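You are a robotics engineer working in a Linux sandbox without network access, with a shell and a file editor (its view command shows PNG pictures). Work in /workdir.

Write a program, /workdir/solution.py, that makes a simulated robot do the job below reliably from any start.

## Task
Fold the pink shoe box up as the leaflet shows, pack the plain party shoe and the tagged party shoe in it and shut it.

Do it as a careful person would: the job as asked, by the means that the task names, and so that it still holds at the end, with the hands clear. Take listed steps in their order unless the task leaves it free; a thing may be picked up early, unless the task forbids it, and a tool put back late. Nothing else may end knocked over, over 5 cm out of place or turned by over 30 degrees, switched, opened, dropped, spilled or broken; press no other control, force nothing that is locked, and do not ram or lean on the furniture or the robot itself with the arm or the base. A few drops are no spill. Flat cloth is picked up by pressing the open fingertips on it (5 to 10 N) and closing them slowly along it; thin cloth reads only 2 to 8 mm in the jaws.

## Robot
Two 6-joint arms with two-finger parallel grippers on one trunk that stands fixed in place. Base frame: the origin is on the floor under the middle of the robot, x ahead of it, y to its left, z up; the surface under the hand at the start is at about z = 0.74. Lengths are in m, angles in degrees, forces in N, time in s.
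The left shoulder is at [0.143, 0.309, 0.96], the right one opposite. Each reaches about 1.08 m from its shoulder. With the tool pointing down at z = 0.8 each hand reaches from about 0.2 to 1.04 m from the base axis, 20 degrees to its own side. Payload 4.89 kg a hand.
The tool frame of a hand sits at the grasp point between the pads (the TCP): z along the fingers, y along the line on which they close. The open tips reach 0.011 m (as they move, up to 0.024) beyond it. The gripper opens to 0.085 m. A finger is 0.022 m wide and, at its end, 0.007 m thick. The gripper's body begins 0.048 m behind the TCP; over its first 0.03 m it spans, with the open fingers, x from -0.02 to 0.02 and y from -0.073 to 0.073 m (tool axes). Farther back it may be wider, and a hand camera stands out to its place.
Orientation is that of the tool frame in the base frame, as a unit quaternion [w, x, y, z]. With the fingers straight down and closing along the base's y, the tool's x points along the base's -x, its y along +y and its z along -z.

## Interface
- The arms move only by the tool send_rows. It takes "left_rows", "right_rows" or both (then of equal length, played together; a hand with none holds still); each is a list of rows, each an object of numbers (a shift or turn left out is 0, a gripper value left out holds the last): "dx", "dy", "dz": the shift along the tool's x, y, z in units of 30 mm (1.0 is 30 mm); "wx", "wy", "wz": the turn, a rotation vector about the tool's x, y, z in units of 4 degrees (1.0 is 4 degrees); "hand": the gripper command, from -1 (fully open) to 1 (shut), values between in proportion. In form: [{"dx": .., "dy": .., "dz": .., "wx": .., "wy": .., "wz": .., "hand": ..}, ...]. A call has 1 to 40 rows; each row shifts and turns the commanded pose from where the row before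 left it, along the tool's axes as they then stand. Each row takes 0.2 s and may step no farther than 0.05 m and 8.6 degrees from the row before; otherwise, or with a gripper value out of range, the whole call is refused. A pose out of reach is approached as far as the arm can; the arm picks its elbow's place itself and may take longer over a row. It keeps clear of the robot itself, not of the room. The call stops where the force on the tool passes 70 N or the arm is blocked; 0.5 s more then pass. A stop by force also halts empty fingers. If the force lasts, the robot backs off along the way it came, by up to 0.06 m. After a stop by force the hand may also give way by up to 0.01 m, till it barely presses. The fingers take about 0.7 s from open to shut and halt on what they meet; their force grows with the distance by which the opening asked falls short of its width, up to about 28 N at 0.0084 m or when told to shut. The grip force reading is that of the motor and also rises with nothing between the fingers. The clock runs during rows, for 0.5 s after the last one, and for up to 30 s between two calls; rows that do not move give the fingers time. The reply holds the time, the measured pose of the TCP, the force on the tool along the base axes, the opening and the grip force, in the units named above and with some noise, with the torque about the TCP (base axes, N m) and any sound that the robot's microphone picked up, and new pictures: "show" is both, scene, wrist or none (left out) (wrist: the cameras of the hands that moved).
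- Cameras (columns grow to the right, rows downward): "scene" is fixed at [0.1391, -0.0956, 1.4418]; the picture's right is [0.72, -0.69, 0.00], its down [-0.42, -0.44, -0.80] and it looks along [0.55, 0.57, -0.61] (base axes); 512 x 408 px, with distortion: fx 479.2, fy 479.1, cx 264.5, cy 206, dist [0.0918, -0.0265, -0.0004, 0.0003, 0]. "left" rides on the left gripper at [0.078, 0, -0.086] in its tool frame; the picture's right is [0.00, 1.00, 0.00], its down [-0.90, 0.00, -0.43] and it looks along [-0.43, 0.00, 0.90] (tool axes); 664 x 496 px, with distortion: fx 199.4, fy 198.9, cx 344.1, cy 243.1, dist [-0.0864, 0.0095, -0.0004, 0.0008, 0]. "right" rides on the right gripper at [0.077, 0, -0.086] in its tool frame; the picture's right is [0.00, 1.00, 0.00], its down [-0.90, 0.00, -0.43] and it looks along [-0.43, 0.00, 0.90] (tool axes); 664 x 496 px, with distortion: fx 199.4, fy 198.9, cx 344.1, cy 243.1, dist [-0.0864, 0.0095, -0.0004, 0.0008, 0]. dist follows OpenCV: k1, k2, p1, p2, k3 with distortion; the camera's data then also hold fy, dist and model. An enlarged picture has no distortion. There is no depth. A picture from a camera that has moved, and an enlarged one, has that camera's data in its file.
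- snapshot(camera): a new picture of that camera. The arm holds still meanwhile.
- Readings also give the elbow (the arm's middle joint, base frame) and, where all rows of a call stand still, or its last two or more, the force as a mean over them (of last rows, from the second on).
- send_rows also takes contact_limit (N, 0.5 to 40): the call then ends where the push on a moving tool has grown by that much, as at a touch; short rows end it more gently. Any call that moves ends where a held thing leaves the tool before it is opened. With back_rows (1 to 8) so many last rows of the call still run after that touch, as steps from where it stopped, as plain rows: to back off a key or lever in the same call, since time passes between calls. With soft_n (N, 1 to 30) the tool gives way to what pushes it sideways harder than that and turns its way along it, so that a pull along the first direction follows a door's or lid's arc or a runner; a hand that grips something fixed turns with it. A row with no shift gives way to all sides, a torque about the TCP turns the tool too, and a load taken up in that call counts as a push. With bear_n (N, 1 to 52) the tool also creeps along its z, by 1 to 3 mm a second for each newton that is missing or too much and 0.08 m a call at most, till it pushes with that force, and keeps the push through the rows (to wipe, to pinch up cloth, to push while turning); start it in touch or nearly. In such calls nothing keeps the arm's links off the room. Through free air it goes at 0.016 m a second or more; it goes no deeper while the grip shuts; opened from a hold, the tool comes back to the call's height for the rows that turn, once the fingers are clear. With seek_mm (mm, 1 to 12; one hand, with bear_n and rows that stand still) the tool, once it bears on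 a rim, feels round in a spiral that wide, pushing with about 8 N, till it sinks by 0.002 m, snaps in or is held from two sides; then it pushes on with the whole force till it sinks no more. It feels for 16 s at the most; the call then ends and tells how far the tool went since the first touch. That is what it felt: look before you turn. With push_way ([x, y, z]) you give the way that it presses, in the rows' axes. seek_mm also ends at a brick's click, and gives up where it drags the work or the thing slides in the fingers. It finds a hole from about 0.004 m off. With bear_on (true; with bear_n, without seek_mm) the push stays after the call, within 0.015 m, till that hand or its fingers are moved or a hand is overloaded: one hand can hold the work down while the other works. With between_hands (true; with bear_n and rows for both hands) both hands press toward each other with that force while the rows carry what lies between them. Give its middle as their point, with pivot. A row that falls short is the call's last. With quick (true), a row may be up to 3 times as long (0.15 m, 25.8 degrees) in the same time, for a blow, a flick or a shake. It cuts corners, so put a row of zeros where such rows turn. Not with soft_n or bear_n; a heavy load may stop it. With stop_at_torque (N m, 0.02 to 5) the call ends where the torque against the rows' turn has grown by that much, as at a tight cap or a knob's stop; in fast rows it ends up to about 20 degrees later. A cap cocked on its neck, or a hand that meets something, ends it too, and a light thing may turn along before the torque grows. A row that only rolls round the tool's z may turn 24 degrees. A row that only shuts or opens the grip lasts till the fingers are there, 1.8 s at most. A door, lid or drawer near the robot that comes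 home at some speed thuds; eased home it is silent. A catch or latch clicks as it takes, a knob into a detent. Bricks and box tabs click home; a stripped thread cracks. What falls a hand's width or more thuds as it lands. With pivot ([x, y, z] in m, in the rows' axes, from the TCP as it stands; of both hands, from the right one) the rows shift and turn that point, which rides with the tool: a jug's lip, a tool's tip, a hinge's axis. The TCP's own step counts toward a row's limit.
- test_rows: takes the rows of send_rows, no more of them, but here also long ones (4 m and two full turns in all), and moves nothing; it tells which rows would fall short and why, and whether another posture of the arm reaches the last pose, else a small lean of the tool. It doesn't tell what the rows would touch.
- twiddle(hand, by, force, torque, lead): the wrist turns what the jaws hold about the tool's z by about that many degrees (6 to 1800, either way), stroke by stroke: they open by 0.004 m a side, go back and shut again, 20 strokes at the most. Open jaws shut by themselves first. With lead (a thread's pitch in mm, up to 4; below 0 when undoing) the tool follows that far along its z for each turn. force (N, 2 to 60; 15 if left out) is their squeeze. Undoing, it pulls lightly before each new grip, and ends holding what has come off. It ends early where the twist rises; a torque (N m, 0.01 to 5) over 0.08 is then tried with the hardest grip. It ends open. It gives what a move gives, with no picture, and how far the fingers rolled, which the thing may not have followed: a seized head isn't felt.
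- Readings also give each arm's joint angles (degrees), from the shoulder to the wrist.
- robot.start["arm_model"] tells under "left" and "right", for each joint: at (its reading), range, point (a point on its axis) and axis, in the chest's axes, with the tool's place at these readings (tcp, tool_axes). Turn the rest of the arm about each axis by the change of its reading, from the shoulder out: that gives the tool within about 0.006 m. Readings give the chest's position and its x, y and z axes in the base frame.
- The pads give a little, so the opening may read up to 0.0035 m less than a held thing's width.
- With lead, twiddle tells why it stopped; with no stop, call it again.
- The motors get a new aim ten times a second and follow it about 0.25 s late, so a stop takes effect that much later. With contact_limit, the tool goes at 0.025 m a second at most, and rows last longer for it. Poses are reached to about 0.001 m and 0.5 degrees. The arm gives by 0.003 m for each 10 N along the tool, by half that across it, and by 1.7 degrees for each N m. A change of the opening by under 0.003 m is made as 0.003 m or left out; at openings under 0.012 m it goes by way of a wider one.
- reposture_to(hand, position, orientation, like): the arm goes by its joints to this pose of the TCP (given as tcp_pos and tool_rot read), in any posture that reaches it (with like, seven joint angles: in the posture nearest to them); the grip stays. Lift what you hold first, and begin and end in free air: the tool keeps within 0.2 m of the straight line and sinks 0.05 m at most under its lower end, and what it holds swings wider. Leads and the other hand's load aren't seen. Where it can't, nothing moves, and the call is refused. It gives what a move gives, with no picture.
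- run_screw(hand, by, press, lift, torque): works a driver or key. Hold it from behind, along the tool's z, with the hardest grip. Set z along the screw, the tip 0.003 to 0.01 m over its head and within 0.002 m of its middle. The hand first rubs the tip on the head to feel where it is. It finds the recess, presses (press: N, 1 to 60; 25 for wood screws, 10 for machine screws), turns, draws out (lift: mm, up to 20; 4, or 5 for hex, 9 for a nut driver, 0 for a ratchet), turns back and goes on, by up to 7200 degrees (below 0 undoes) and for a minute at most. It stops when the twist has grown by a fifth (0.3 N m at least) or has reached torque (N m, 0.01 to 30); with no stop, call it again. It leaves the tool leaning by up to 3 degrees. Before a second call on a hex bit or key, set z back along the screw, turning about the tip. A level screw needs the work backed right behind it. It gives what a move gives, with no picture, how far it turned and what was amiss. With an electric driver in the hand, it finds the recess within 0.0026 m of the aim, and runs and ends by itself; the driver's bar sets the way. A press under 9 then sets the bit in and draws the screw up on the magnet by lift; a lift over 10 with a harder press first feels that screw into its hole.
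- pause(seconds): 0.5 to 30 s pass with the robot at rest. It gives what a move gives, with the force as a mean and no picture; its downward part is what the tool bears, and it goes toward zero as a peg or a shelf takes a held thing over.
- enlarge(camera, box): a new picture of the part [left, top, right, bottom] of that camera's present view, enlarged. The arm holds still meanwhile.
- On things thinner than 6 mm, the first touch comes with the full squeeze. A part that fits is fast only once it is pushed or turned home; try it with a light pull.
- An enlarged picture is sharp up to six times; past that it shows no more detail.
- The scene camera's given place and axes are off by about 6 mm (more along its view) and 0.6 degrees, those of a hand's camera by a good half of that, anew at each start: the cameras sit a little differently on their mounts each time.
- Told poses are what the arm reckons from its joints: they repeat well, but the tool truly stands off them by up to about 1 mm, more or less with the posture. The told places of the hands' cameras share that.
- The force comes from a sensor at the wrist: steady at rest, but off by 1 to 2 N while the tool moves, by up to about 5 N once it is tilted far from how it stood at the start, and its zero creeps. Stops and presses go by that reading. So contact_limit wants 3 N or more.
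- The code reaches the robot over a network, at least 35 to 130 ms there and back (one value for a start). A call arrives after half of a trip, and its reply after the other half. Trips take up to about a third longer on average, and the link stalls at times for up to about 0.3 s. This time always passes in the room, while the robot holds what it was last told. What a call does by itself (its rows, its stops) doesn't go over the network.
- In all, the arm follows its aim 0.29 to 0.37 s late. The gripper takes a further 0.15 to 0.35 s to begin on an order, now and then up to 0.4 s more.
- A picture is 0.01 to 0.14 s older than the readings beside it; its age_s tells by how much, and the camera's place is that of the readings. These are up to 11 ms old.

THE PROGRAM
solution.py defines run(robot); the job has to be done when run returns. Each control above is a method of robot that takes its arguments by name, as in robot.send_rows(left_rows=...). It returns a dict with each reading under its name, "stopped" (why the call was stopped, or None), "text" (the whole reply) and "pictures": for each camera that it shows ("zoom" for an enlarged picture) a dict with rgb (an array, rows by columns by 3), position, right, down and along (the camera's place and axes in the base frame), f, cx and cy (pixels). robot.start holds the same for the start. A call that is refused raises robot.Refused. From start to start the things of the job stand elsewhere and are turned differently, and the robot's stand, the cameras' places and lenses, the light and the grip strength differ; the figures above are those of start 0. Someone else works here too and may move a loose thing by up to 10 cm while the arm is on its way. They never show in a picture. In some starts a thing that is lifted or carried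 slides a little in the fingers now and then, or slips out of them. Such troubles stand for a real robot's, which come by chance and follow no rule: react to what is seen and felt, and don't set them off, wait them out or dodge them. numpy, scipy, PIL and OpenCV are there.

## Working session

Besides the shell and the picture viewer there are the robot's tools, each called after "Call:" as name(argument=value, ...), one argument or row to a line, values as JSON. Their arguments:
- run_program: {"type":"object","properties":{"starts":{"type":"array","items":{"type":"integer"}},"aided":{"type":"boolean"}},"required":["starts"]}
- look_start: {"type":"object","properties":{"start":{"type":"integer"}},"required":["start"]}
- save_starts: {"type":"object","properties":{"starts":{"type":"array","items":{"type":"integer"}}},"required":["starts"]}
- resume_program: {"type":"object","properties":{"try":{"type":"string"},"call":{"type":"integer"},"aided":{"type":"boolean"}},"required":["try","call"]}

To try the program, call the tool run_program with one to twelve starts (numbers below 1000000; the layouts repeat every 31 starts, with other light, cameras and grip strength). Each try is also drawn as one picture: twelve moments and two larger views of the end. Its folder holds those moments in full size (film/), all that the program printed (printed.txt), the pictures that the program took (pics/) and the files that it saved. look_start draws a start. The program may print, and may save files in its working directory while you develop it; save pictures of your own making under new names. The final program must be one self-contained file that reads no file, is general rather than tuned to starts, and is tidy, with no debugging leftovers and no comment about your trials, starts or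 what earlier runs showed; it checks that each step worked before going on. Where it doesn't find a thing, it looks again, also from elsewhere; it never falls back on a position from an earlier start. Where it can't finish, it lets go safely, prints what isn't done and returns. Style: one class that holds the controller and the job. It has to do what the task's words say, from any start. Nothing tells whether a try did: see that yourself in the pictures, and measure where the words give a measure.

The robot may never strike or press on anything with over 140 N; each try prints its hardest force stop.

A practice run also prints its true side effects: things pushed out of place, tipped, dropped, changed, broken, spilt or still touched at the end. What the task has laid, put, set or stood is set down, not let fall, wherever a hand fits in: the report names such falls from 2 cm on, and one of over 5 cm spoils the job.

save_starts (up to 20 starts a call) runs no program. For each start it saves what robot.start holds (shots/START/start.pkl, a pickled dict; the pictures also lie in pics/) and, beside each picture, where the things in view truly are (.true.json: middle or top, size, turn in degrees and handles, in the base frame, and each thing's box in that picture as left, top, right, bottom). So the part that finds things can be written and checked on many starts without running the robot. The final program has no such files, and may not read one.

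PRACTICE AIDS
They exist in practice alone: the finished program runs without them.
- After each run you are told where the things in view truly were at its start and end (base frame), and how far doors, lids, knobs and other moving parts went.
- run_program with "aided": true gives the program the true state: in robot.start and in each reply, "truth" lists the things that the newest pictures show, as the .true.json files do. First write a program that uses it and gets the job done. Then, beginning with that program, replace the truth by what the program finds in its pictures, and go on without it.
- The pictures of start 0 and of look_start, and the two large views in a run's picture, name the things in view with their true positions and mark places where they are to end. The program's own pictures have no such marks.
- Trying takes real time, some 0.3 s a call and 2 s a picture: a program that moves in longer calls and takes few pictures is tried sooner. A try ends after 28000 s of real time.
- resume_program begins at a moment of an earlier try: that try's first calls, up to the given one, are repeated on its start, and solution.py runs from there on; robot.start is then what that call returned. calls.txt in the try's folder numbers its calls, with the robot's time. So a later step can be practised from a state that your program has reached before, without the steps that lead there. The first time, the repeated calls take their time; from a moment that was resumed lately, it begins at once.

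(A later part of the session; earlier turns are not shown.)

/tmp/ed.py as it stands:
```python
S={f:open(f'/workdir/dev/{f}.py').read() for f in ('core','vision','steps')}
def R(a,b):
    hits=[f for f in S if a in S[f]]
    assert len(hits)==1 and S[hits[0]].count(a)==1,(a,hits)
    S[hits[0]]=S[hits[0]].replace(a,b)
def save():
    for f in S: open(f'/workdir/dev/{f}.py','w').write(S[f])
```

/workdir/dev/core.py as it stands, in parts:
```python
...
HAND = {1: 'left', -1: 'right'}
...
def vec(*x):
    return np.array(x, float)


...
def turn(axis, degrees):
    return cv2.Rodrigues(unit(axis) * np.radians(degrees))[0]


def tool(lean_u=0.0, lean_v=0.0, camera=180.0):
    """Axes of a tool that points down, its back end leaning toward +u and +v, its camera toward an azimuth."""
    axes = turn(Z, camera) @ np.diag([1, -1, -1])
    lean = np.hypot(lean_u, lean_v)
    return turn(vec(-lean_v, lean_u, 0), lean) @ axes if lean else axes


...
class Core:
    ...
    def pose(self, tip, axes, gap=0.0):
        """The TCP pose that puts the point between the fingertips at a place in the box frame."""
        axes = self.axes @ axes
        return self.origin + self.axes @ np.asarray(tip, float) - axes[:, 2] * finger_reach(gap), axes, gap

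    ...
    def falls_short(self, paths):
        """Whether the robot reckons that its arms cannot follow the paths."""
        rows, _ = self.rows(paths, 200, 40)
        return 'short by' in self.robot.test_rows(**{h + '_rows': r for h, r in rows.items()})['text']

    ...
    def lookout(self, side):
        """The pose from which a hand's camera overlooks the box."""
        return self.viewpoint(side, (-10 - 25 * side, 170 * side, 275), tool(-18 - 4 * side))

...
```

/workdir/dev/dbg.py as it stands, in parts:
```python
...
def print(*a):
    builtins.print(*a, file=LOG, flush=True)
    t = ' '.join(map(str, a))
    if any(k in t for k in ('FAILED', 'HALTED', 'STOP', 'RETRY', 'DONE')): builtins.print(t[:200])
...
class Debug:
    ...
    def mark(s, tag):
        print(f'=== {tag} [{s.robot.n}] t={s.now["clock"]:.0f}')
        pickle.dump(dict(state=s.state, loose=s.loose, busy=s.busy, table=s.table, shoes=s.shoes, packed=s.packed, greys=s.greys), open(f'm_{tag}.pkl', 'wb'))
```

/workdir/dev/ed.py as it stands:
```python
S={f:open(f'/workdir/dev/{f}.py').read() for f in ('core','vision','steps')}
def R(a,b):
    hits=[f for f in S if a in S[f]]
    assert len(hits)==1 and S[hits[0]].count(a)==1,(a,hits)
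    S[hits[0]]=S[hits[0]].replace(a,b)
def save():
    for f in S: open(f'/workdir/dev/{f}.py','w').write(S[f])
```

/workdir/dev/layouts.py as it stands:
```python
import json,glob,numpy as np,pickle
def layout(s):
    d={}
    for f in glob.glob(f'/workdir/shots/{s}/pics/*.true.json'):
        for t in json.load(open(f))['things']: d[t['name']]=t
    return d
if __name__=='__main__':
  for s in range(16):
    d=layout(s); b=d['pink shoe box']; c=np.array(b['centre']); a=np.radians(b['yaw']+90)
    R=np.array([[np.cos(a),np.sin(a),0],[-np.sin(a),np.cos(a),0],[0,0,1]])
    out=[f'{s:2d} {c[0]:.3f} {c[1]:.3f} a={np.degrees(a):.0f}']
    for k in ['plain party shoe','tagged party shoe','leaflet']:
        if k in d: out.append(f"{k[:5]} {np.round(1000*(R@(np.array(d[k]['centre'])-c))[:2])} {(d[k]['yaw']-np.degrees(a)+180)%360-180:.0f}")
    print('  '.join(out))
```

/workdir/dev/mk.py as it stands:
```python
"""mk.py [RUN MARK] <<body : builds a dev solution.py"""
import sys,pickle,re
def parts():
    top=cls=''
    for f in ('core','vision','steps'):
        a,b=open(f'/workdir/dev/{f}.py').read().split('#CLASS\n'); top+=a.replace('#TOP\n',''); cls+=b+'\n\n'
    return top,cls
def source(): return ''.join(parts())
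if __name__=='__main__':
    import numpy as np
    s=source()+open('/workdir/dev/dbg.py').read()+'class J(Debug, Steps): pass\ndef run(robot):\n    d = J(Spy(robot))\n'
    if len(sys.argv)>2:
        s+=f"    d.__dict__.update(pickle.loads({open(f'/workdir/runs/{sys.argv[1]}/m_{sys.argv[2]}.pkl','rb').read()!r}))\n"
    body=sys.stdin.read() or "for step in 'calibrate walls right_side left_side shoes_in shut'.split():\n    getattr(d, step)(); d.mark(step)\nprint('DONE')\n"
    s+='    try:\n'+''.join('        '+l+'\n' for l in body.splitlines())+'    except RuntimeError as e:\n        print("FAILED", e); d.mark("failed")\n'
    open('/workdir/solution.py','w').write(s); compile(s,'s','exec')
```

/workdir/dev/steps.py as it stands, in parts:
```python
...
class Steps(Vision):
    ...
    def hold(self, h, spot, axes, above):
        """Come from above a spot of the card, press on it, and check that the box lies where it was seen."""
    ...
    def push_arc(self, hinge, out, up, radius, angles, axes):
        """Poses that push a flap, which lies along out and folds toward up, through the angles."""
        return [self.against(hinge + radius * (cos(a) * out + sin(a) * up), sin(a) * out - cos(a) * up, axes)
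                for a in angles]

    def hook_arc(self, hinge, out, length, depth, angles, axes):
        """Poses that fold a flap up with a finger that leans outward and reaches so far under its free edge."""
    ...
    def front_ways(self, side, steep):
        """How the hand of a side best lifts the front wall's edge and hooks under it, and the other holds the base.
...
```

View /workdir/runs/115_start24/film.png

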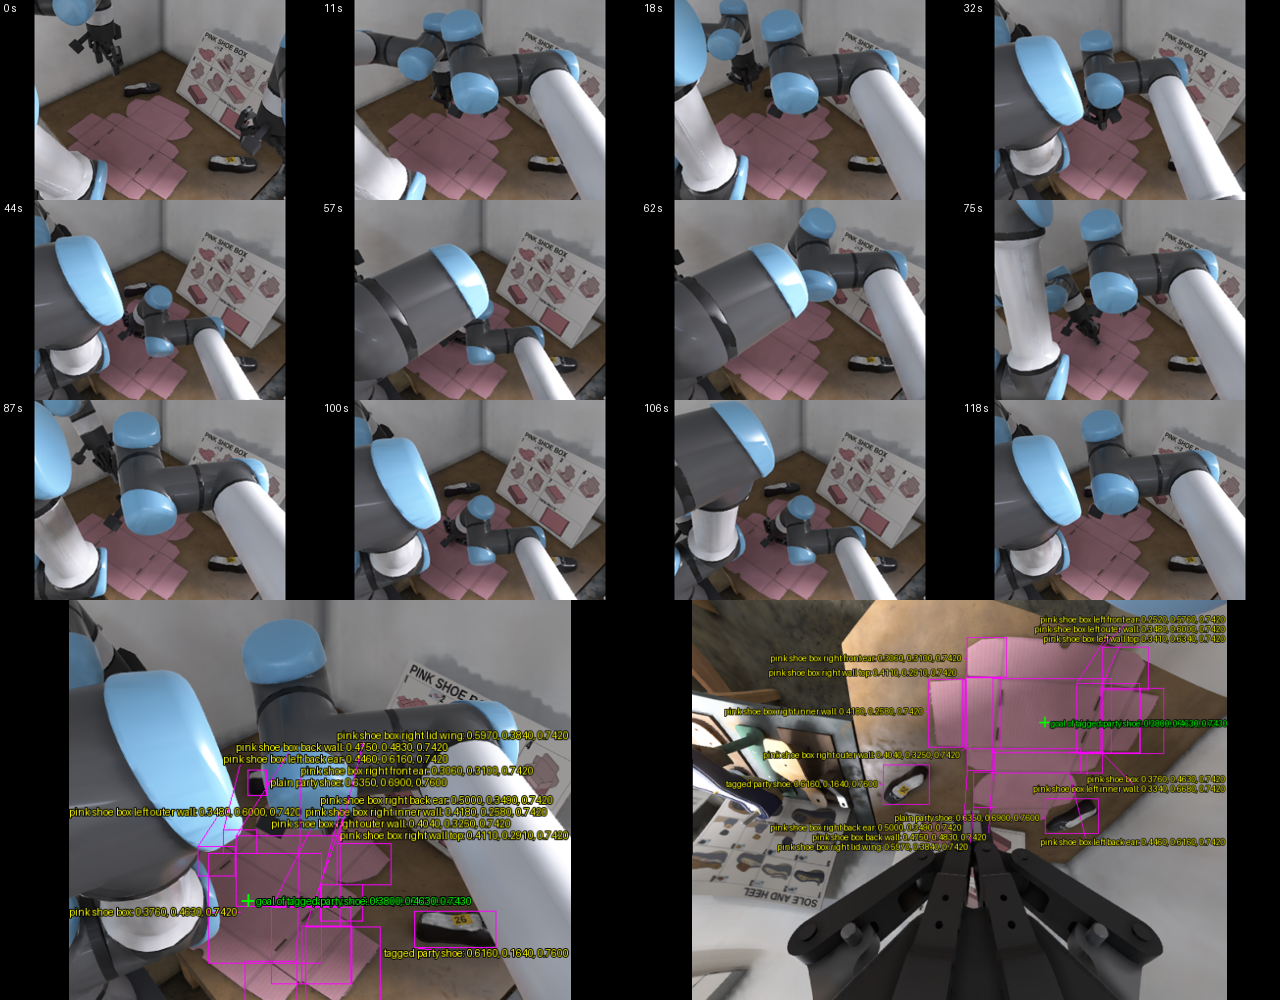

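```bash
cd /workdir; (cat dev/probe.txt; cat <<'EOF'
import builtins
for side in (1,-1):
  for steep in (False, True):
    (edge, lifter), (start, hook), hold = d.front_ways(side, steep)
    work = [d.lookout(side), d.pose(edge + (0, 25 * side, 90), lifter), d.pose(edge - 10 * U, lifter), d.pose(start - 5 * U, hook), d.pose(start - 22 * Z, hook), d.pose(start + 140 * U, hook)]
    builtins.print(side, steep, edge, start, hold[0], d.falls_short({HAND[side]: work, HAND[-side]: [d.pose(*hold)] * 6}), probe(**{HAND[side]: work, HAND[-side]: [d.pose(*hold)] * 6}))
    rows, _ = d.rows({HAND[side]: work, HAND[-side]: [d.pose(*hold)] * 6}, 200, 40)
    builtins.print('   ', len(rows['left']), _, d.robot.test_rows(**{h + '_rows': r for h, r in rows.items()})['text'][:420])
EOF
) | python3 dev/mk.py 115_start24 calibrate
```

```text
(no output)
```

Call:
resume_program(
  try="115_start24",
  call=17,
)

```text
start 24: the program ran to its end; ended at 36 s after 12 calls; force stops 0; side effects: none; picture: runs/116_start24/film.png
truly, at the start (base frame, m): pink shoe box middle [0.374, 0.472, 0.741], turned -79.0 degrees; plain party shoe middle [0.635, 0.69, 0.76], turned -22.0 degrees; pink shoe box inside top [0.378, 0.473, 0.743], turned -79.0 degrees; tagged party shoe middle [0.616, 0.164, 0.76], turned -41.0 degrees; pink shoe box back wall middle [0.473, 0.492, 0.741], turned to -0.0 degrees (shut 90.0, open 0.0); pink shoe box left outer wall middle [0.346, 0.61, 0.741], turned to 0.0 degrees (shut 90.0, open 0.0); pink shoe box left back ear middle [0.445, 0.625, 0.741], turned to 0.0 degrees (shut 90.0, open 0.0); leather sole middle [0.625, -0.105, 0.782], turned 180.0 degrees; pink shoe box left wall top middle [0.34, 0.644, 0.741], turned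 to 0.0 degrees (shut 90.0, open 0.0); steel shank middle [0.665, -0.027, 0.779], turned 180.0 degrees; pink shoe box left inner wall middle [0.333, 0.677, 0.741], turned to 0.0 degrees (shut 90.0, open 0.0); pink shoe box front wall middle [0.276, 0.453, 0.741], turned to 0.0 degrees (shut 90.0, open 0.0); pink shoe box left front ear middle [0.25, 0.586, 0.741], turned to -0.0 degrees (shut 90.0, open 0.0); pink shoe box left lid wing middle [0.548, 0.63, 0.741], turned to 0.0 degrees (shut 90.0, open 0.0); pink shoe box lid middle [0.57, 0.512, 0.741], turned to -0.0 degrees (shut 90.0, open 0.0); sole rest middle [0.625, -0.08, 0.77], turned -180.0 degrees
truly, at the end (base frame, m): pink shoe box middle [0.374, 0.472, 0.741], turned -79.0 degrees; plain party shoe middle [0.635, 0.69, 0.76], turned -22.0 degrees; pink shoe box inside top [0.378, 0.473, 0.743], turned -79.0 degrees; tagged party shoe middle [0.616, 0.164, 0.76], turned -41.0 degrees; pink shoe box left inner wall middle [0.333, 0.677, 0.741], turned to 0.0 degrees (shut 90.0, open 0.0); pink shoe box right wall top middle [0.408, 0.301, 0.741], turned to 0.0 degrees (shut 90.0, open 0.0); pink shoe box left wall top middle [0.34, 0.644, 0.741], turned to 0.0 degrees (shut 90.0, open 0.0); pink shoe box right outer wall middle [0.402, 0.335, 0.741], turned to 0.0 degrees (shut 90.0, open 0.0); pink shoe box right inner wall middle [0.415, 0.267, 0.741], turned to 0.0 degrees (shut 90.0, open 0.0); pink shoe box left outer wall middle [0.346, 0.61, 0.741], turned to 0.0 degrees (shut 90.0, open 0.0); pink shoe box right back ear middle [0.498, 0.358, 0.741], turned to 0.0 degrees (shut 90.0, open 0.0); pink shoe box left back ear middle [0.445, 0.625, 0.741], turned to 0.0 degrees (shut 90.0, open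 0.0); pink shoe box right front ear middle [0.303, 0.319, 0.741], turned to -0.0 degrees (shut 90.0, open 0.0); pink shoe box left front ear middle [0.25, 0.586, 0.741], turned to -0.0 degrees (shut 90.0, open 0.0); pink shoe box back wall middle [0.473, 0.492, 0.741], turned to -0.0 degrees (shut 90.0, open 0.0); pink shoe box right lid wing middle [0.595, 0.394, 0.741], turned to 0.0 degrees (shut 90.0, open 0.0)
truly, parts that move: pink shoe box back wall turns from 90 (shut) to 0 (open) degrees: -0 at the start, -0 to -0 on the way, -0 at the end; pink shoe box left outer wall turns from 90 (shut) to 0 (open) degrees: 0 at the start, 0 to 0 on the way, 0 at the end; pink shoe box left back ear turns from 90 (shut) to 0 (open) degrees: 0 at the start, 0 to 0 on the way, 0 at the end; pink shoe box left wall top turns from 90 (shut) to 0 (open) degrees: 0 at the start, 0 to 0 on the way, 0 at the end; pink shoe box left inner wall turns from 90 (shut) to 0 (open) degrees: 0 at the start, 0 to 0 on the way, 0 at the end; pink shoe box front wall turns from 90 (shut) to 0 (open) degrees: 0 at the start, 0 to 0 on the way, 0 at the end; pink shoe box left front ear turns from 90 (shut) to 0 (open) degrees: -0 at the start, -0 to -0 on the way, -0 at the end; pink shoe box left lid wing turns from 90 (shut) to 0 (open) degrees: 0 at the start, 0 to 0 on the way, 0 at the end
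1 False [-152.   85.    0.] [-155.   85.   30.] [50.  20.8  2.6] True l3B46
    8 [0, 0, 1, 1, 2, 3, 4, 5] left hand would fall short: row 5, 6, 7, 8 (row 5: the arm would meet the robot's body; short by 0.046 m and 0.0 degrees; another posture of the arm reaches the last pose)
1 True [-152.   85.    0.] [-155.   75.   30.] [50.  20.8  2.6] True l4B6
    8 [0, 0, 1, 1, 2, 3, 4, 5] left hand would fall short: row 6, 7 (row 6: the arm would meet the robot's body; short by 0.006 m and 7.0 degrees; another posture of the arm reaches the last pose)
-1 False [-152.  -85.    0.] [-155.  -85.   30.] [ 50.  -20.8   2.6] True r2A140
    8 [0, 0, 1, 1, 2, 3, 4, 5] right hand would fall short: row 3, 4, 5, 6, 7, 8 (row 3: the arm would meet the other arm; short by 0.013 m and 1.0 degrees; another posture of the arm reaches the last pose)
-1 True [-152.  -85.    0.] [-155.  -75.   30.] [ 50.  -20.8   2.6] True r2A128
    8 [0, 0, 1, 1, 2, 3, 4, 5] right hand would fall short: row 4, 5, 6, 7, 8 (row 4: the arm would meet the other arm; short by 0.128 m and 18.0 degrees; another posture of the arm reaches the last pose)
```

```bash
cd /workdir/dev; cat t18.py; cat mock.py | head -120
```

```text
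"dry run of the whole job on the surveyed layouts: placements and margins"
from kin import *
S=stages()
LOG=[]
NS['print']=lambda *a,**k: LOG.append(a) if a[0]=='front' else None
class Plan(Dry):
    log=LOG
    def slide(s,goal,depth=0): s.state.update(zip(PLACE,goal))
    drag=slide
    def hold(s,h,spot,axes,above): s.move({h:s.pose(spot+above,axes)}); s.press(h,spot,axes,40)
    def look(s,*a): return []
    def spot_shoe(s,*a): pass
    def achieve(s,step,*a):
        n=step.__name__
        if n=='raise_front':
            s.robot.place(s); s.robot.rows.clear(); step(); r=s.robot.rows
            S['front']=np.array([[(h[0]-s.origin)@s.axes for h in row] for row in r])[::2],np.array([[s.axes.T@h[1] for h in row] for row in r])[::2]
        if n=='raise_back':
            s.robot.place(s); s.robot.rows.clear(); step(); r=s.robot.rows
            S['back']=np.array([[(h[0]-s.origin)@s.axes for h in row] for row in r])[::2],np.array([[s.axes.T@h[1] for h in row] for row in r])[::2]
        k={'raise_front':'front','raise_back':'back','close_lid':'shut'}.get(n)
        if k: s.rep(k)
    def rep(s,k,extra=''):
        g=[s.state[j] for j in PLACE]; m=margins(S[k],*g,s.table); extra+='R'*(k=='front' and s.log[-1][1]<0) if k=='front' else ''; m.pop('arms') if m['arms']>25 else 0
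        dep=((s.origin-s.table['origin'])@s.table['axes'])[0]-s.table['front']
        s.out.append(f"{k[:2]}({g[0]:.0f},{g[1]:.0f},{g[2]:.0f};{dep:.0f}){extra} "+' '.join(f'{k}={v:.0f}' for k,v in m.items() if v<(10 if k[:2] in('j6','be','wa') else 20)))
    def build_side(s,side): s.face(side); s.rep(HAND[side])
    def pack(s,side,u,h):
        place=s.in_box(s.shoes.pop(side)); lean,cant=s.stance(side,place)
        s.out.append(f'{HAND[side][0]}shoe{lean}/{cant}')
        s.robot.place(s); s.robot.rows.clear(); s.thick=42; s.hover_over=lambda side,place:(s.move({HAND[side]:[s.viewpoint(side,(130,side*270,275),tool(-25))]+[s.holding(place+(0,0,50,0,0),tool(-lean,-cant),80,b) for b in (130,60)]}),(place,lean,cant))[1]
        s.stow(side,place,u,h); s.thick=3; r=s.robot.rows
        seq=np.array([[(h[0]-s.origin)@s.axes for h in row] for row in r])[::2],np.array([[s.axes.T@h[1] for h in row] for row in r])[::2]
        m=margins(seq,*[s.state[j] for j in PLACE],s.table); s.out[-1]+=' '+' '.join(f'{k}={v:.0f}' for k,v in m.items() if v<(10 if k[:2] in('j6','be','wa') else 20))
def plan(state,table,shoes):
    r=Rec(); d=Plan.__new__(Plan); d.thick=3; Steps.__init__(d,r); d.state.update(state); d.table=table; d.shoes=dict(shoes); d.out=[]; r.place(d)
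    for st in (d.walls,d.right_side,d.left_side,d.shoes_in,d.shut): st()
    return '| '.join(d.out)
def marks():
    seen={}
    for f in sorted(glob.glob('/workdir/runs/0[5-9]*/m_calibrate.pkl')+glob.glob('/workdir/runs/1*/m_calibrate.pkl')):
        M=pickle.load(open(f,'rb')); n=int(f.split('start')[1].split('/')[0])%31
        if M['shoes'] and all(p is not None for p in M['shoes'].values()):
            M['shoes']={k:(p if len(p)==5 else vec(p[0],p[1],740,p[-1],0)) for k,p in M['shoes'].items()}; seen[n]=M if 'votes' in M['table'] or 'votes' not in seen.get(n,M)['table'] else seen[n]
    return dict(sorted(seen.items()))
if __name__=='__main__':
    for n,M in marks().items(): print(n,plan(M['state'],M['table'],M['shoes']))
"kinematic stand-in for the robot: reach, arm-arm, room clearances per step"
import sys,inspect; sys.path.insert(0,'/workdir/dev')
from model import *
from layouts import layout
def load(extra=''):
    ns={}; exec(open('/workdir/dev/core.py').read()+open('/workdir/dev/steps.py').read()+extra,ns); ns['print']=lambda *a,**k:None
    class M(ns['Steps']):
        def peek(s,*a,**k): pass
        ang=peek
        def say(s,tag,hs=None):
            if tag=='fetched':
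                h=hs[0]; r=s.robot; R=s.axes@s.shoe_axes; c=r.p[h]+r.R[h][:,2]*finger_reach(46)+8*R[:,0]+2*Z
                r.load[h]=(boxpts(c,vec(84,30,20),R,8)-r.p[h])@r.R[h]
    return M,ns
class Mock:
    class Refused(Exception): pass
    def __init__(s,n,centre=None):
        s.start=pickle.load(open(f'/workdir/shots/{n}/start.pkl','rb')); s.arm={h:Arm(h,s.start) for h in HANDS}
        s.p={h:1000*vec(*s.start[h+'_tcp_pos']) for h in HANDS}; s.R={h:quat2(s.start[h+'_tool_rot']) for h in HANDS}; s.g={h:85. for h in HANDS}
        b=layout(n)['pink shoe box']; s.c=vec(*b['centre'][:2],.74)*1000; s.a=b['yaw']+90; s.log={}; s.tag=''; s.panels=None; s.ignore=(); s.ctl=None; s.hits={}; s.t=0
        s.T=turn(Z,-45 if n else 0); s.on=True; s.load={}
    def note(s,k,v,big=False):
        d=s.log.setdefault(s.tag,{}); d[k]=v if k not in d else (max if big else min)(d[k],v)
    def reply(s,stopped=None):
        r={'stopped':stopped,'text':'','clock':s.t}
        for h in HANDS:
            x,y,z,w=Rotation.from_matrix(s.R[h]).as_quat(); r.update({h+'_tcp_pos':s.p[h]/1000,h+'_tool_rot':[w,x,y,z],h+'_gripper_width':s.g[h]/1000,h+'_force':[0,0,0],h+'_joint angles':np.insert(s.arm[h].q,2,0)})
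        return r
    def pause(s,seconds): s.t+=seconds; return s.reply()
    def send_rows(s,left_rows=None,right_rows=None,**o):
        rows={h:r for h,r in (('left',left_rows),('right',right_rows)) if r}
        for i in range(len(next(iter(rows.values())))):
            s.t+=.2
            for h,r in rows.items():
                g=lambda *k:vec(*[r[i].get(x,0) for x in k])
                s.p[h]=s.p[h]+s.R[h]@g('dx','dy','dz')*30; s.R[h]=s.R[h]@Rotation.from_rotvec(g('wx','wy','wz')*4,degrees=True).as_matrix()
                if 'hand' in r[i]: s.g[h]=(1-r[i]['hand'])*42.5
                s.note('err'+h[0],s.arm[h].ik(s.p[h],s.R[h]),True); q=s.arm[h].q
                s.note('j6',175-abs(q[5])); s.note('j5',min(q[4]%180,180-q[4]%180)); s.note('elb',min(q[2],164-q[2]))
                if s.panels is not None:
                    c=s.ctl; R=c.axes.T@s.R[h]; tip=c.axes.T@(s.p[h]-c.origin)+R[:,2]*finger_reach(s.g[h])
                    found=clear(tip,R,46 if h in s.load else s.g[h],s.panels,limit=10)
                    if s.g[h]>50: s.load.pop(h,None)
                    if h in s.load:
                        P=(s.load[h]@s.R[h].T+s.p[h]-c.origin)@c.axes
                        for n,p in panels(s.panels).items():
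                            x=dist(P,p).min()
                            if x<16: found['shoe:'+n]=x
                    for k,v in found.items():
                        if not any(k.endswith(x) for x in s.ignore):
                            d=s.hits.setdefault(s.tag,{}); k=h[0]+' '+k
                            if v<d.get(k,(99,))[0]: d[k]=(v,tip)
            C={h:s.arm[h].capsules() for h in HANDS}; s.note('arms',capdist(*C.values()))
            for h in rows:
                for a,b,r in C[h]:
                    for t in (0,.5,1):
                        x=s.T.T@(a+t*(b-a)-s.c); s.note('wallv',x[1]+r,True)
                        if x[2]-r<265 and abs(x[1])<260: s.note('leafu',x[0]+r-.36*max(0,x[2]-r),True)
                s.note('low',min(min(a[2],b[2])-r for a,b,r in C[h][:6])-740)
        s.t+=.5
        return s.reply()
    def report(s):
        for t,d in s.log.items(): print(f'{t:12s}',' '.join(f'{k}={v:.0f}' for k,v in sorted(d.items())))
        for t,d in s.hits.items(): print('  ',t,'; '.join(f'{k}={v:.0f}@{p.round()}' for k,(v,p) in sorted(d.items(),key=lambda kv:kv[1][0])).replace('. ',' ').replace('  ',' '))
def worst(logs):
    out={}
    for n,log in logs.items():
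        for t,d in log.items():
            for k,v in d.items():
                big=k[:3] in('err','wal','lea'); o=out.setdefault(t,{})
                if k not in o or (v>o[k][0])==big: o[k]=(v,n)
    for t,d in out.items(): print(f'{t:12s}',' '.join(f'{k}={v:.0f}({n})' for k,(v,n) in sorted(d.items())))
```

```bash
cd /workdir/dev; cat kin.py
```

```text
"vectorised reach model and recorded pose sequences per stage (box frame)"
from data import *
ST=start(10)
class Rec:
    class Refused(Exception): pass
    def __init__(s): s.start=ST; s.rows=[]; s.tag=''; s.stop=None
    def place(s,d):
        s.p={};s.R={};s.g={}
        for side,h in HAND.items(): s.p[h],s.R[h],s.g[h]=d.lookout(side); d.aim[h]=s.p[h],s.R[h]; d.gap[h]=0
        d.now=s.reply()
    def reply(s,stopped=None,text=''):
        r={'stopped':stopped,'text':text,'clock':0}
        for h in HANDS:
            x,y,z,w=Rotation.from_matrix(s.R[h]).as_quat(); r.update({h+'_tcp_pos':s.p[h]/1000,h+'_tool_rot':[w,x,y,z],h+'_gripper_width':s.g[h]/1000,h+'_force':[0,0,0]})
        return r
    def pause(s,seconds): return s.reply()
    def send_rows(s,left_rows=None,right_rows=None,**o):
        rows={h:r for h,r in (('left',left_rows),('right',right_rows)) if r}
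        for i in range(len(next(iter(rows.values())))):
            for h,r in rows.items():
                g=lambda *k:vec(*[r[i].get(x,0) for x in k])
                s.p[h]=s.p[h]+s.R[h]@g('dx','dy','dz')*30; s.R[h]=s.R[h]@Rotation.from_rotvec(g('wx','wy','wz')*4,degrees=True).as_matrix()
                if 'hand' in r[i]: s.g[h]=(1-r[i]['hand'])*42.5
            s.rows.append([(s.p[h].copy(),s.R[h].copy(),s.g[h]) for h in HANDS])
        return s.reply(text='click' if 'bear_n' in o else '')
class Dry(Steps):
    def say(s,*a,**k): pass
    ang=heights=shoe_truth=say
    def snap(s,h): return None
    def falls_short(s,paths): return False
    def locate(s,*a,**k): return s.state
    def find_shoe(s,views,places,*a,**k): return None
    def excess(s,*a): return 0
    def slip(s,*a): return 0
    def look(s,*a): return []
    def hover_over(s,side,place): return place,s.lean,0
    def width(s,h):
        w=super().width(h); return w or s.thick
NS['print']=lambda *a,**k:None
def record(f,**state):
    r=Rec(); d=Dry.__new__(Dry); d.thick=3; d.lean=0; Steps.__init__(d,r); d.state.update(x=600,y=0,angle=-30,**state); r.place(d); f(d)
    P=np.array([[(h[0]-d.origin)@d.axes for h in row] for row in r.rows]); R=np.array([[d.axes.T@h[1] for h in row] for row in r.rows])
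    keep=[0]
    for i in range(1,len(P)):
        if np.abs(P[i]-P[keep[-1]]).max()>15 or np.abs(R[i]-R[keep[-1]]).max()>.07: keep.append(i)
    return P[keep],R[keep]
def un(v): return v/np.linalg.norm(v,axis=-1,keepdims=True)
def arm(side,p,R):
    b=vec(60,420*side,960); z=R[:,:,2]; x=R[:,:,0]; y=R[:,:,1]; W=p-242*z; d=W-b; r=np.hypot(d[:,0],d[:,1])
    phi=np.arctan2(d[:,1],d[:,0])+side*np.arcsin(np.minimum(134/r,1)); f=np.stack([np.cos(phi),np.sin(phi),0*phi],1); o=np.cross(Z,f)
    a5=-un(np.cross(o,z)); w2=W-100*a5; w1=w2+127*side*o
    rho=((w2-b)*f).sum(1); hh=w2[:,2]-960; L=np.hypot(rho,hh); Lc=np.clip(L,40,816.9)
    al=np.arctan2(hh,rho)+np.arccos(np.clip((425**2+Lc**2-392**2)/(2*425*Lc),-1,1))
    e=b+425*(np.cos(al)[:,None]*f+np.sin(al)[:,None]*Z); sh=b-138*side*o; e0=e-138*side*o; el=e-7*side*o
    caps=[(sh,e0,58),(e0,el,62),(el,w1,45),(w1+40*side*o,w2,48),(w2,W,45),(W-40*z,W+160*z,45),(p-70*z-45*y,p-70*z+45*y,22),(p-100*z,p-100*z+85*x,22),(p-50*z,p+15*z,14)]
    t=np.linspace(0,1,5)[:,None,None]
    pts=np.concatenate([a+t*(c-a) for a,c,_ in caps]).transpose(1,0,2); rad=np.repeat([c[2] for c in caps],5)
    j6=np.degrees(np.arctan2((x*np.cross(z,-a5)).sum(1),(x*-a5).sum(1))); j6=np.degrees(np.unwrap(np.radians(j6)))
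    return pts,rad,dict(far=(817-L).min(),near=(r-280).min(),j6=175-np.abs(j6).max())
def margins(seq,x,y,a,table=None,arms=True):
    P,R=seq; B=turn(Z,a); P=P@B.T+vec(x,y,740); R=B@R; out={}; C=[]
    for i,(side,h) in enumerate(HAND.items()):
        pts,rad,m=arm(side,P[:,i],R[:,i]); C.append(pts); out.update({k+h[0].upper():v for k,v in m.items()})
        if table:
            q=(pts-table['origin'])@table['axes']
            if side>0: out['wall']=(table['left']-q[...,1]-rad).min()
            else:
                bey=table['right']-q[...,1]; fr=table['front']+270-q[...,0]
                out['bench']=(np.minimum(np.maximum(np.maximum(60-bey,q[...,2]-64),fr),np.maximum(np.maximum(240-bey,q[...,2]-156),fr))-rad).min()
    if arms:
        D=np.linalg.norm(C[0][:,:,None]-C[1][:,None],axis=-1)-rad[:,None]-rad; out['arms']=D.min(); out['links']=min(D[:,:15].min(),D[:,:,:15].min())-45
    return out
def shoe_stage(side,u,hgt,lean):
    def f(d):
        d.thick=42; d.lean=lean; d.move({HAND[side]:d.holding((40,side*255,12,0,0),tool(-lean))}); d.robot.rows.clear(); d.stow(side,vec(40,side*255,0,0,0),u,hgt); d.park(side)
    return f
def side_stage(side):
    def f(d):
        d.face=lambda side:None
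        for end in (1,-1): d.fold_ear(side,end,'lid')
        d.fold_side(side)
    return f
def pinch(d): d.let_go(*d.pinch_front()); d.park(1)
def shut(d): d.fold_tuck(); d.close_lid(); d.is_shut.__func__; 
def stages():
    S=dict(front=record(lambda d:d.raise_front()),pinch=record(pinch,front=88),back=record(lambda d:d.raise_back(),front=88),
      right=record(side_stage(-1)),left=record(side_stage(1)),spread=record(lambda d:d.push_back()),shut=record(shut))
    for lean in (0,30): S[f'plain{lean}']=record(shoe_stage(1,-5,0,lean)); S[f'tag{lean}']=record(shoe_stage(-1,-29,8,lean))
    return S
def fmt(m): return ' '.join(f'{k}={v:.0f}' for k,v in m.items() if v<(25 if k[:2]=='j6' else 50))
def table_of(run): return pickle.load(open(f'/workdir/runs/{run}/m_calibrate.pkl','rb'))
if __name__=='__main__':
    S=stages(); T=table_of('065_start15')['table']
    for k,g in dict(front=(630,35,-30),pinch=(630,35,-30),back=(630,10,-45),right=(640,0,-46),left=(590,-20,-22),plain0=(620,0,-42),plain30=(620,0,-42),spread=(620,0,-42),tag0=(620,0,-42),shut=(575,-10,-22)).items():
        print(k,len(S[k][0]),fmt(margins(S[k],*g,T)))
    T=table_of('068_start0')['table']
    for k in S: print('0',k,fmt(margins(S[k],549,478,2,T)))
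```

```bash
cd /workdir; (cat dev/probe.txt; cat <<'EOF'
import builtins
side=1
(edge, lifter), (start, hook), hold = d.front_ways(side, True)
for a, lean in ((65,52),(72,52),(80,52),(65,58),(72,46),(80,46),(80,40)):
    out=[]
    for v in (65,75,85):
      for m in (0,12):
        hook = turn(Z, -side * a) @ tool(-lean, 0, 180 + 90 * side); start=vec(-155-m, v, 30); hinge=vec(-69-m, v, 1.3)
        work = [d.lookout(side), d.pose(edge + (0, 25 * side, 90), lifter), d.pose(edge - (10+m) * U, lifter), d.pose(start, hook), d.pose(start + (10,0,-22), hook)] + d.hook_arc(hinge, -U, 63, 15, (10, 50, 90, 130), hook) + d.push_arc(hinge, -U, Z, 50, (160,), hook)
        out.append(f'v{v}m{m}:'+probe(left=work, right=[d.pose(*hold)]))
    builtins.print(a, lean, *out)
EOF
) | python3 dev/mk.py 115_start24 calibrate
```

```text
(no output)
```

Call:
resume_program(
  try="115_start24",
  call=17,
)

```text
start 24: the program ran to its end; ended at 39 s after 42 calls; force stops 0; side effects: none; picture: runs/117_start24/film.png
truly, at the start (base frame, m): pink shoe box middle [0.374, 0.472, 0.741], turned -79.0 degrees; plain party shoe middle [0.635, 0.69, 0.76], turned -22.0 degrees; pink shoe box inside top [0.378, 0.473, 0.743], turned -79.0 degrees; tagged party shoe middle [0.616, 0.164, 0.76], turned -41.0 degrees; pink shoe box back wall middle [0.473, 0.492, 0.741], turned to -0.0 degrees (shut 90.0, open 0.0); pink shoe box left outer wall middle [0.346, 0.61, 0.741], turned to 0.0 degrees (shut 90.0, open 0.0); pink shoe box left back ear middle [0.445, 0.625, 0.741], turned to 0.0 degrees (shut 90.0, open 0.0); leather sole middle [0.625, -0.105, 0.782], turned 180.0 degrees; pink shoe box left wall top middle [0.34, 0.644, 0.741], turned to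 0.0 degrees (shut 90.0, open 0.0); steel shank middle [0.665, -0.027, 0.779], turned 180.0 degrees; pink shoe box left inner wall middle [0.333, 0.677, 0.741], turned to 0.0 degrees (shut 90.0, open 0.0); pink shoe box front wall middle [0.276, 0.453, 0.741], turned to 0.0 degrees (shut 90.0, open 0.0); pink shoe box left front ear middle [0.25, 0.586, 0.741], turned to -0.0 degrees (shut 90.0, open 0.0); pink shoe box left lid wing middle [0.548, 0.63, 0.741], turned to 0.0 degrees (shut 90.0, open 0.0); pink shoe box lid middle [0.57, 0.512, 0.741], turned to -0.0 degrees (shut 90.0, open 0.0); sole rest middle [0.625, -0.08, 0.77], turned -180.0 degrees
truly, at the end (base frame, m): pink shoe box middle [0.374, 0.472, 0.741], turned -79.0 degrees; plain party shoe middle [0.635, 0.69, 0.76], turned -22.0 degrees; pink shoe box inside top [0.378, 0.473, 0.743], turned -79.0 degrees; tagged party shoe middle [0.616, 0.164, 0.76], turned -41.0 degrees; pink shoe box left inner wall middle [0.333, 0.677, 0.741], turned to 0.0 degrees (shut 90.0, open 0.0); pink shoe box right wall top middle [0.408, 0.301, 0.741], turned to 0.0 degrees (shut 90.0, open 0.0); pink shoe box left wall top middle [0.34, 0.644, 0.741], turned to 0.0 degrees (shut 90.0, open 0.0); pink shoe box right outer wall middle [0.402, 0.335, 0.741], turned to 0.0 degrees (shut 90.0, open 0.0); pink shoe box right inner wall middle [0.415, 0.267, 0.741], turned to 0.0 degrees (shut 90.0, open 0.0); pink shoe box left outer wall middle [0.346, 0.61, 0.741], turned to 0.0 degrees (shut 90.0, open 0.0); pink shoe box right back ear middle [0.498, 0.358, 0.741], turned to 0.0 degrees (shut 90.0, open 0.0); pink shoe box left back ear middle [0.445, 0.625, 0.741], turned to 0.0 degrees (shut 90.0, open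 0.0); pink shoe box right front ear middle [0.303, 0.319, 0.741], turned to -0.0 degrees (shut 90.0, open 0.0); pink shoe box left front ear middle [0.25, 0.586, 0.741], turned to -0.0 degrees (shut 90.0, open 0.0); pink shoe box back wall middle [0.473, 0.492, 0.741], turned to -0.0 degrees (shut 90.0, open 0.0); pink shoe box right lid wing middle [0.595, 0.394, 0.741], turned to 0.0 degrees (shut 90.0, open 0.0)
truly, parts that move: pink shoe box back wall turns from 90 (shut) to 0 (open) degrees: -0 at the start, -0 to -0 on the way, -0 at the end; pink shoe box left outer wall turns from 90 (shut) to 0 (open) degrees: 0 at the start, 0 to 0 on the way, 0 at the end; pink shoe box left back ear turns from 90 (shut) to 0 (open) degrees: 0 at the start, 0 to 0 on the way, 0 at the end; pink shoe box left wall top turns from 90 (shut) to 0 (open) degrees: 0 at the start, 0 to 0 on the way, 0 at the end; pink shoe box left inner wall turns from 90 (shut) to 0 (open) degrees: 0 at the start, 0 to 0 on the way, 0 at the end; pink shoe box front wall turns from 90 (shut) to 0 (open) degrees: 0 at the start, 0 to 0 on the way, 0 at the end; pink shoe box left front ear turns from 90 (shut) to 0 (open) degrees: -0 at the start, -0 to -0 on the way, -0 at the end; pink shoe box left lid wing turns from 90 (shut) to 0 (open) degrees: 0 at the start, 0 to 0 on the way, 0 at the end
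65 52 v65m0:l4B9 v65m12:l4B24 v75m0:ok v75m12:l4B20 v85m0:ok v85m12:l4B19
72 52 v65m0:ok v65m12:l4B22 v75m0:ok v75m12:l4B15 v85m0:ok v85m12:l4B12
80 52 v65m0:ok v65m12:l4B5 v75m0:ok v75m12:ok v85m0:ok v85m12:ok
65 58 v65m0:l4B9 v65m12:l4B24 v75m0:l5B7 v75m12:l4B20 v85m0:l6B8 v85m12:l4B21
72 46 v65m0:ok v65m12:l4B25 v75m0:ok v75m12:l4B17 v85m0:ok v85m12:l4B13
80 46 v65m0:ok v65m12:ok v75m0:ok v75m12:ok v85m0:ok v85m12:ok
80 40 v65m0:ok v65m12:ok v75m0:ok v75m12:ok v85m0:ok v85m12:ok
```

```bash
cd /workdir/dev; cat > /tmp/e.py <<'EOF'
from ed import *
R('''        """Whether the robot reckons that its arms cannot follow the paths."""
        rows, _ = self.rows(paths, 200, 40)
        return 'short by' in self.robot.test_rows(**{h + '_rows': r for h, r in rows.items()})['text']''',
'''        """In how many rows the robot reckons that its arms cannot follow the paths."""
        rows, _ = self.rows(paths, 200, 40)
        text = self.robot.test_rows(**{h + '_rows': r for h, r in rows.items()})['text']
        return sum(len(named.split(',')) for named in re.findall(r'fall short: row ([\\d, ]+)', text))''')
R("[(75, 65, 52)]","[(80, 71, 52)]")
save()
EOF
PYTHONPATH=.:$PYTHONPATH python3 /tmp/e.py; cd ..; python3 dev/mk.py 115_start24 calibrate <<'EOF'
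for step in 'walls right_side left_side shoes_in shut'.split():
    getattr(d, step)(); d.mark(step)
print('DONE')
EOF
```

```text
(no output)
```

Call:
resume_program(
  try="115_start24",
  call=17,
  aided=true,
)

```text
start 24: the program ran to its end; ended at 825 s after 368 calls; force stops 0; side effects: none; picture: runs/118_start24/film.png
truly, at the start (base frame, m): pink shoe box middle [0.374, 0.472, 0.741], turned -79.0 degrees; plain party shoe middle [0.635, 0.69, 0.76], turned -22.0 degrees; pink shoe box inside top [0.378, 0.473, 0.743], turned -79.0 degrees; tagged party shoe middle [0.616, 0.164, 0.76], turned -41.0 degrees; pink shoe box back wall middle [0.473, 0.492, 0.741], turned to -0.0 degrees (shut 90.0, open 0.0); pink shoe box left outer wall middle [0.346, 0.61, 0.741], turned to 0.0 degrees (shut 90.0, open 0.0); pink shoe box left back ear middle [0.445, 0.625, 0.741], turned to 0.0 degrees (shut 90.0, open 0.0); leather sole middle [0.625, -0.105, 0.782], turned 180.0 degrees; pink shoe box left wall top middle [0.34, 0.644, 0.741], turned to 0.0 degrees (shut 90.0, open 0.0); steel shank middle [0.665, -0.027, 0.779], turned 180.0 degrees; pink shoe box left inner wall middle [0.333, 0.677, 0.741], turned to 0.0 degrees (shut 90.0, open 0.0); pink shoe box front wall middle [0.276, 0.453, 0.741], turned to 0.0 degrees (shut 90.0, open 0.0); pink shoe box left front ear middle [0.25, 0.586, 0.741], turned to -0.0 degrees (shut 90.0, open 0.0); pink shoe box left lid wing middle [0.548, 0.63, 0.741], turned to 0.0 degrees (shut 90.0, open 0.0); pink shoe box lid middle [0.57, 0.512, 0.741], turned to -0.0 degrees (shut 90.0, open 0.0); sole rest middle [0.625, -0.08, 0.77], turned -180.0 degrees
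truly, at the end (base frame, m): pink shoe box middle [0.655, 0.45, 0.741], turned -80.0 degrees; plain party shoe middle [0.693, 0.461, 0.763], turned -87.0 degrees; pink shoe box inside top [0.659, 0.451, 0.743], turned -80.0 degrees; tagged party shoe middle [0.717, 0.173, 0.797], turned 7.0 degrees; pink shoe box tuck flap middle [0.652, 0.449, 0.95], turned to -0.8 degrees (shut 90.0, open 0.0); pink shoe box right lid wing middle [0.715, 0.338, 0.866], turned to 0.4 degrees (shut 90.0, open 0.0); pink shoe box left lid wing middle [0.672, 0.575, 0.867], turned to -0.9 degrees (shut 90.0, open 0.0); pink shoe box right wall top middle [0.674, 0.346, 0.804], turned to 93.5 degrees (shut 90.0, open 0.0); pink shoe box left wall top middle [0.636, 0.553, 0.805], turned to 89.8 degrees (shut 90.0, open 0.0); pink shoe box lid middle [0.694, 0.457, 0.865], turned to 27.2 degrees (shut 90.0, open 0.0); pink shoe box right outer wall middle [0.675, 0.343, 0.773], turned to 89.6 degrees (shut 90.0, open 0.0); pink shoe box left outer wall middle [0.636, 0.557, 0.773], turned to 89.6 degrees (shut 90.0, open 0.0); pink shoe box left inner wall middle [0.637, 0.55, 0.773], turned to 89.5 degrees (shut 90.0, open 0.0); pink shoe box right inner wall middle [0.674, 0.35, 0.773], turned to 85.8 degrees (shut 90.0, open 0.0); pink shoe box front wall middle [0.587, 0.437, 0.773], turned to 89.5 degrees (shut 90.0, open 0.0); leaflet middle [0.854, 0.389, 0.873], turned -90.0 degrees
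truly, parts that move: pink shoe box back wall turns from 90 (shut) to 0 (open) degrees: -0 at the start, -0.1 to 155.1 on the way, 89.4 at the end; pink shoe box left outer wall turns from 90 (shut) to 0 (open) degrees: 0 at the start, -0.1 to 90.5 on the way, 89.6 at the end; pink shoe box left back ear turns from 90 (shut) to 0 (open) degrees: 0 at the start, -55 to 156.4 on the way, 89.6 at the end; pink shoe box left wall top turns from 90 (shut) to 0 (open) degrees: 0 at the start, -0.8 to 92.6 on the way, 89.8 at the end; pink shoe box left inner wall turns from 90 (shut) to 0 (open) degrees: 0 at the start, 0 to 130.9 on the way, 89.5 at the end; pink shoe box front wall turns from 90 (shut) to 0 (open) degrees: 0 at the start, 0 to 145.9 on the way, 89.5 at the end; pink shoe box left front ear turns from 90 (shut) to 0 (open) degrees: -0 at the start, -19.3 to 159.6 on the way, 89.6 at the end; pink shoe box left lid wing turns from 90 (shut) to 0 (open) degrees: 0 at the start, -10.5 to 1.1 on the way, -0.9 at the end
[31] RETRY the front wall does not stand
[283] HALTED |r [ 106 -200 76] F[-2 -0 8] w79.9 STOP in row 3 (right hand): the force on the tool changed by as much as was asked; the commanded pose now lies on the row's line, as far along as the to
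[294] HALTED |r [ 111 -207 40] F[-3 -1 6] w79.9 STOP in row 6 (right hand): the force on the tool changed by as much as was asked; the commanded pose now lies on the row's line, as far along as the to
[314] down |r [-29 -38 85] F[1 1 0] w40.0 STOP in row 5 (right hand): the force on the tool changed by as much as was asked; the commanded pose now lies on the row's line, as far along as the tool got
[317] down |r [ 29 -253 55] F[-5 1 2] w38.5 STOP in row 2 (right hand): the force on the tool changed by as much as was asked; the commanded pose now lies on the row's line, as far along as the tool g
FAILED a shoe is not in the box
```

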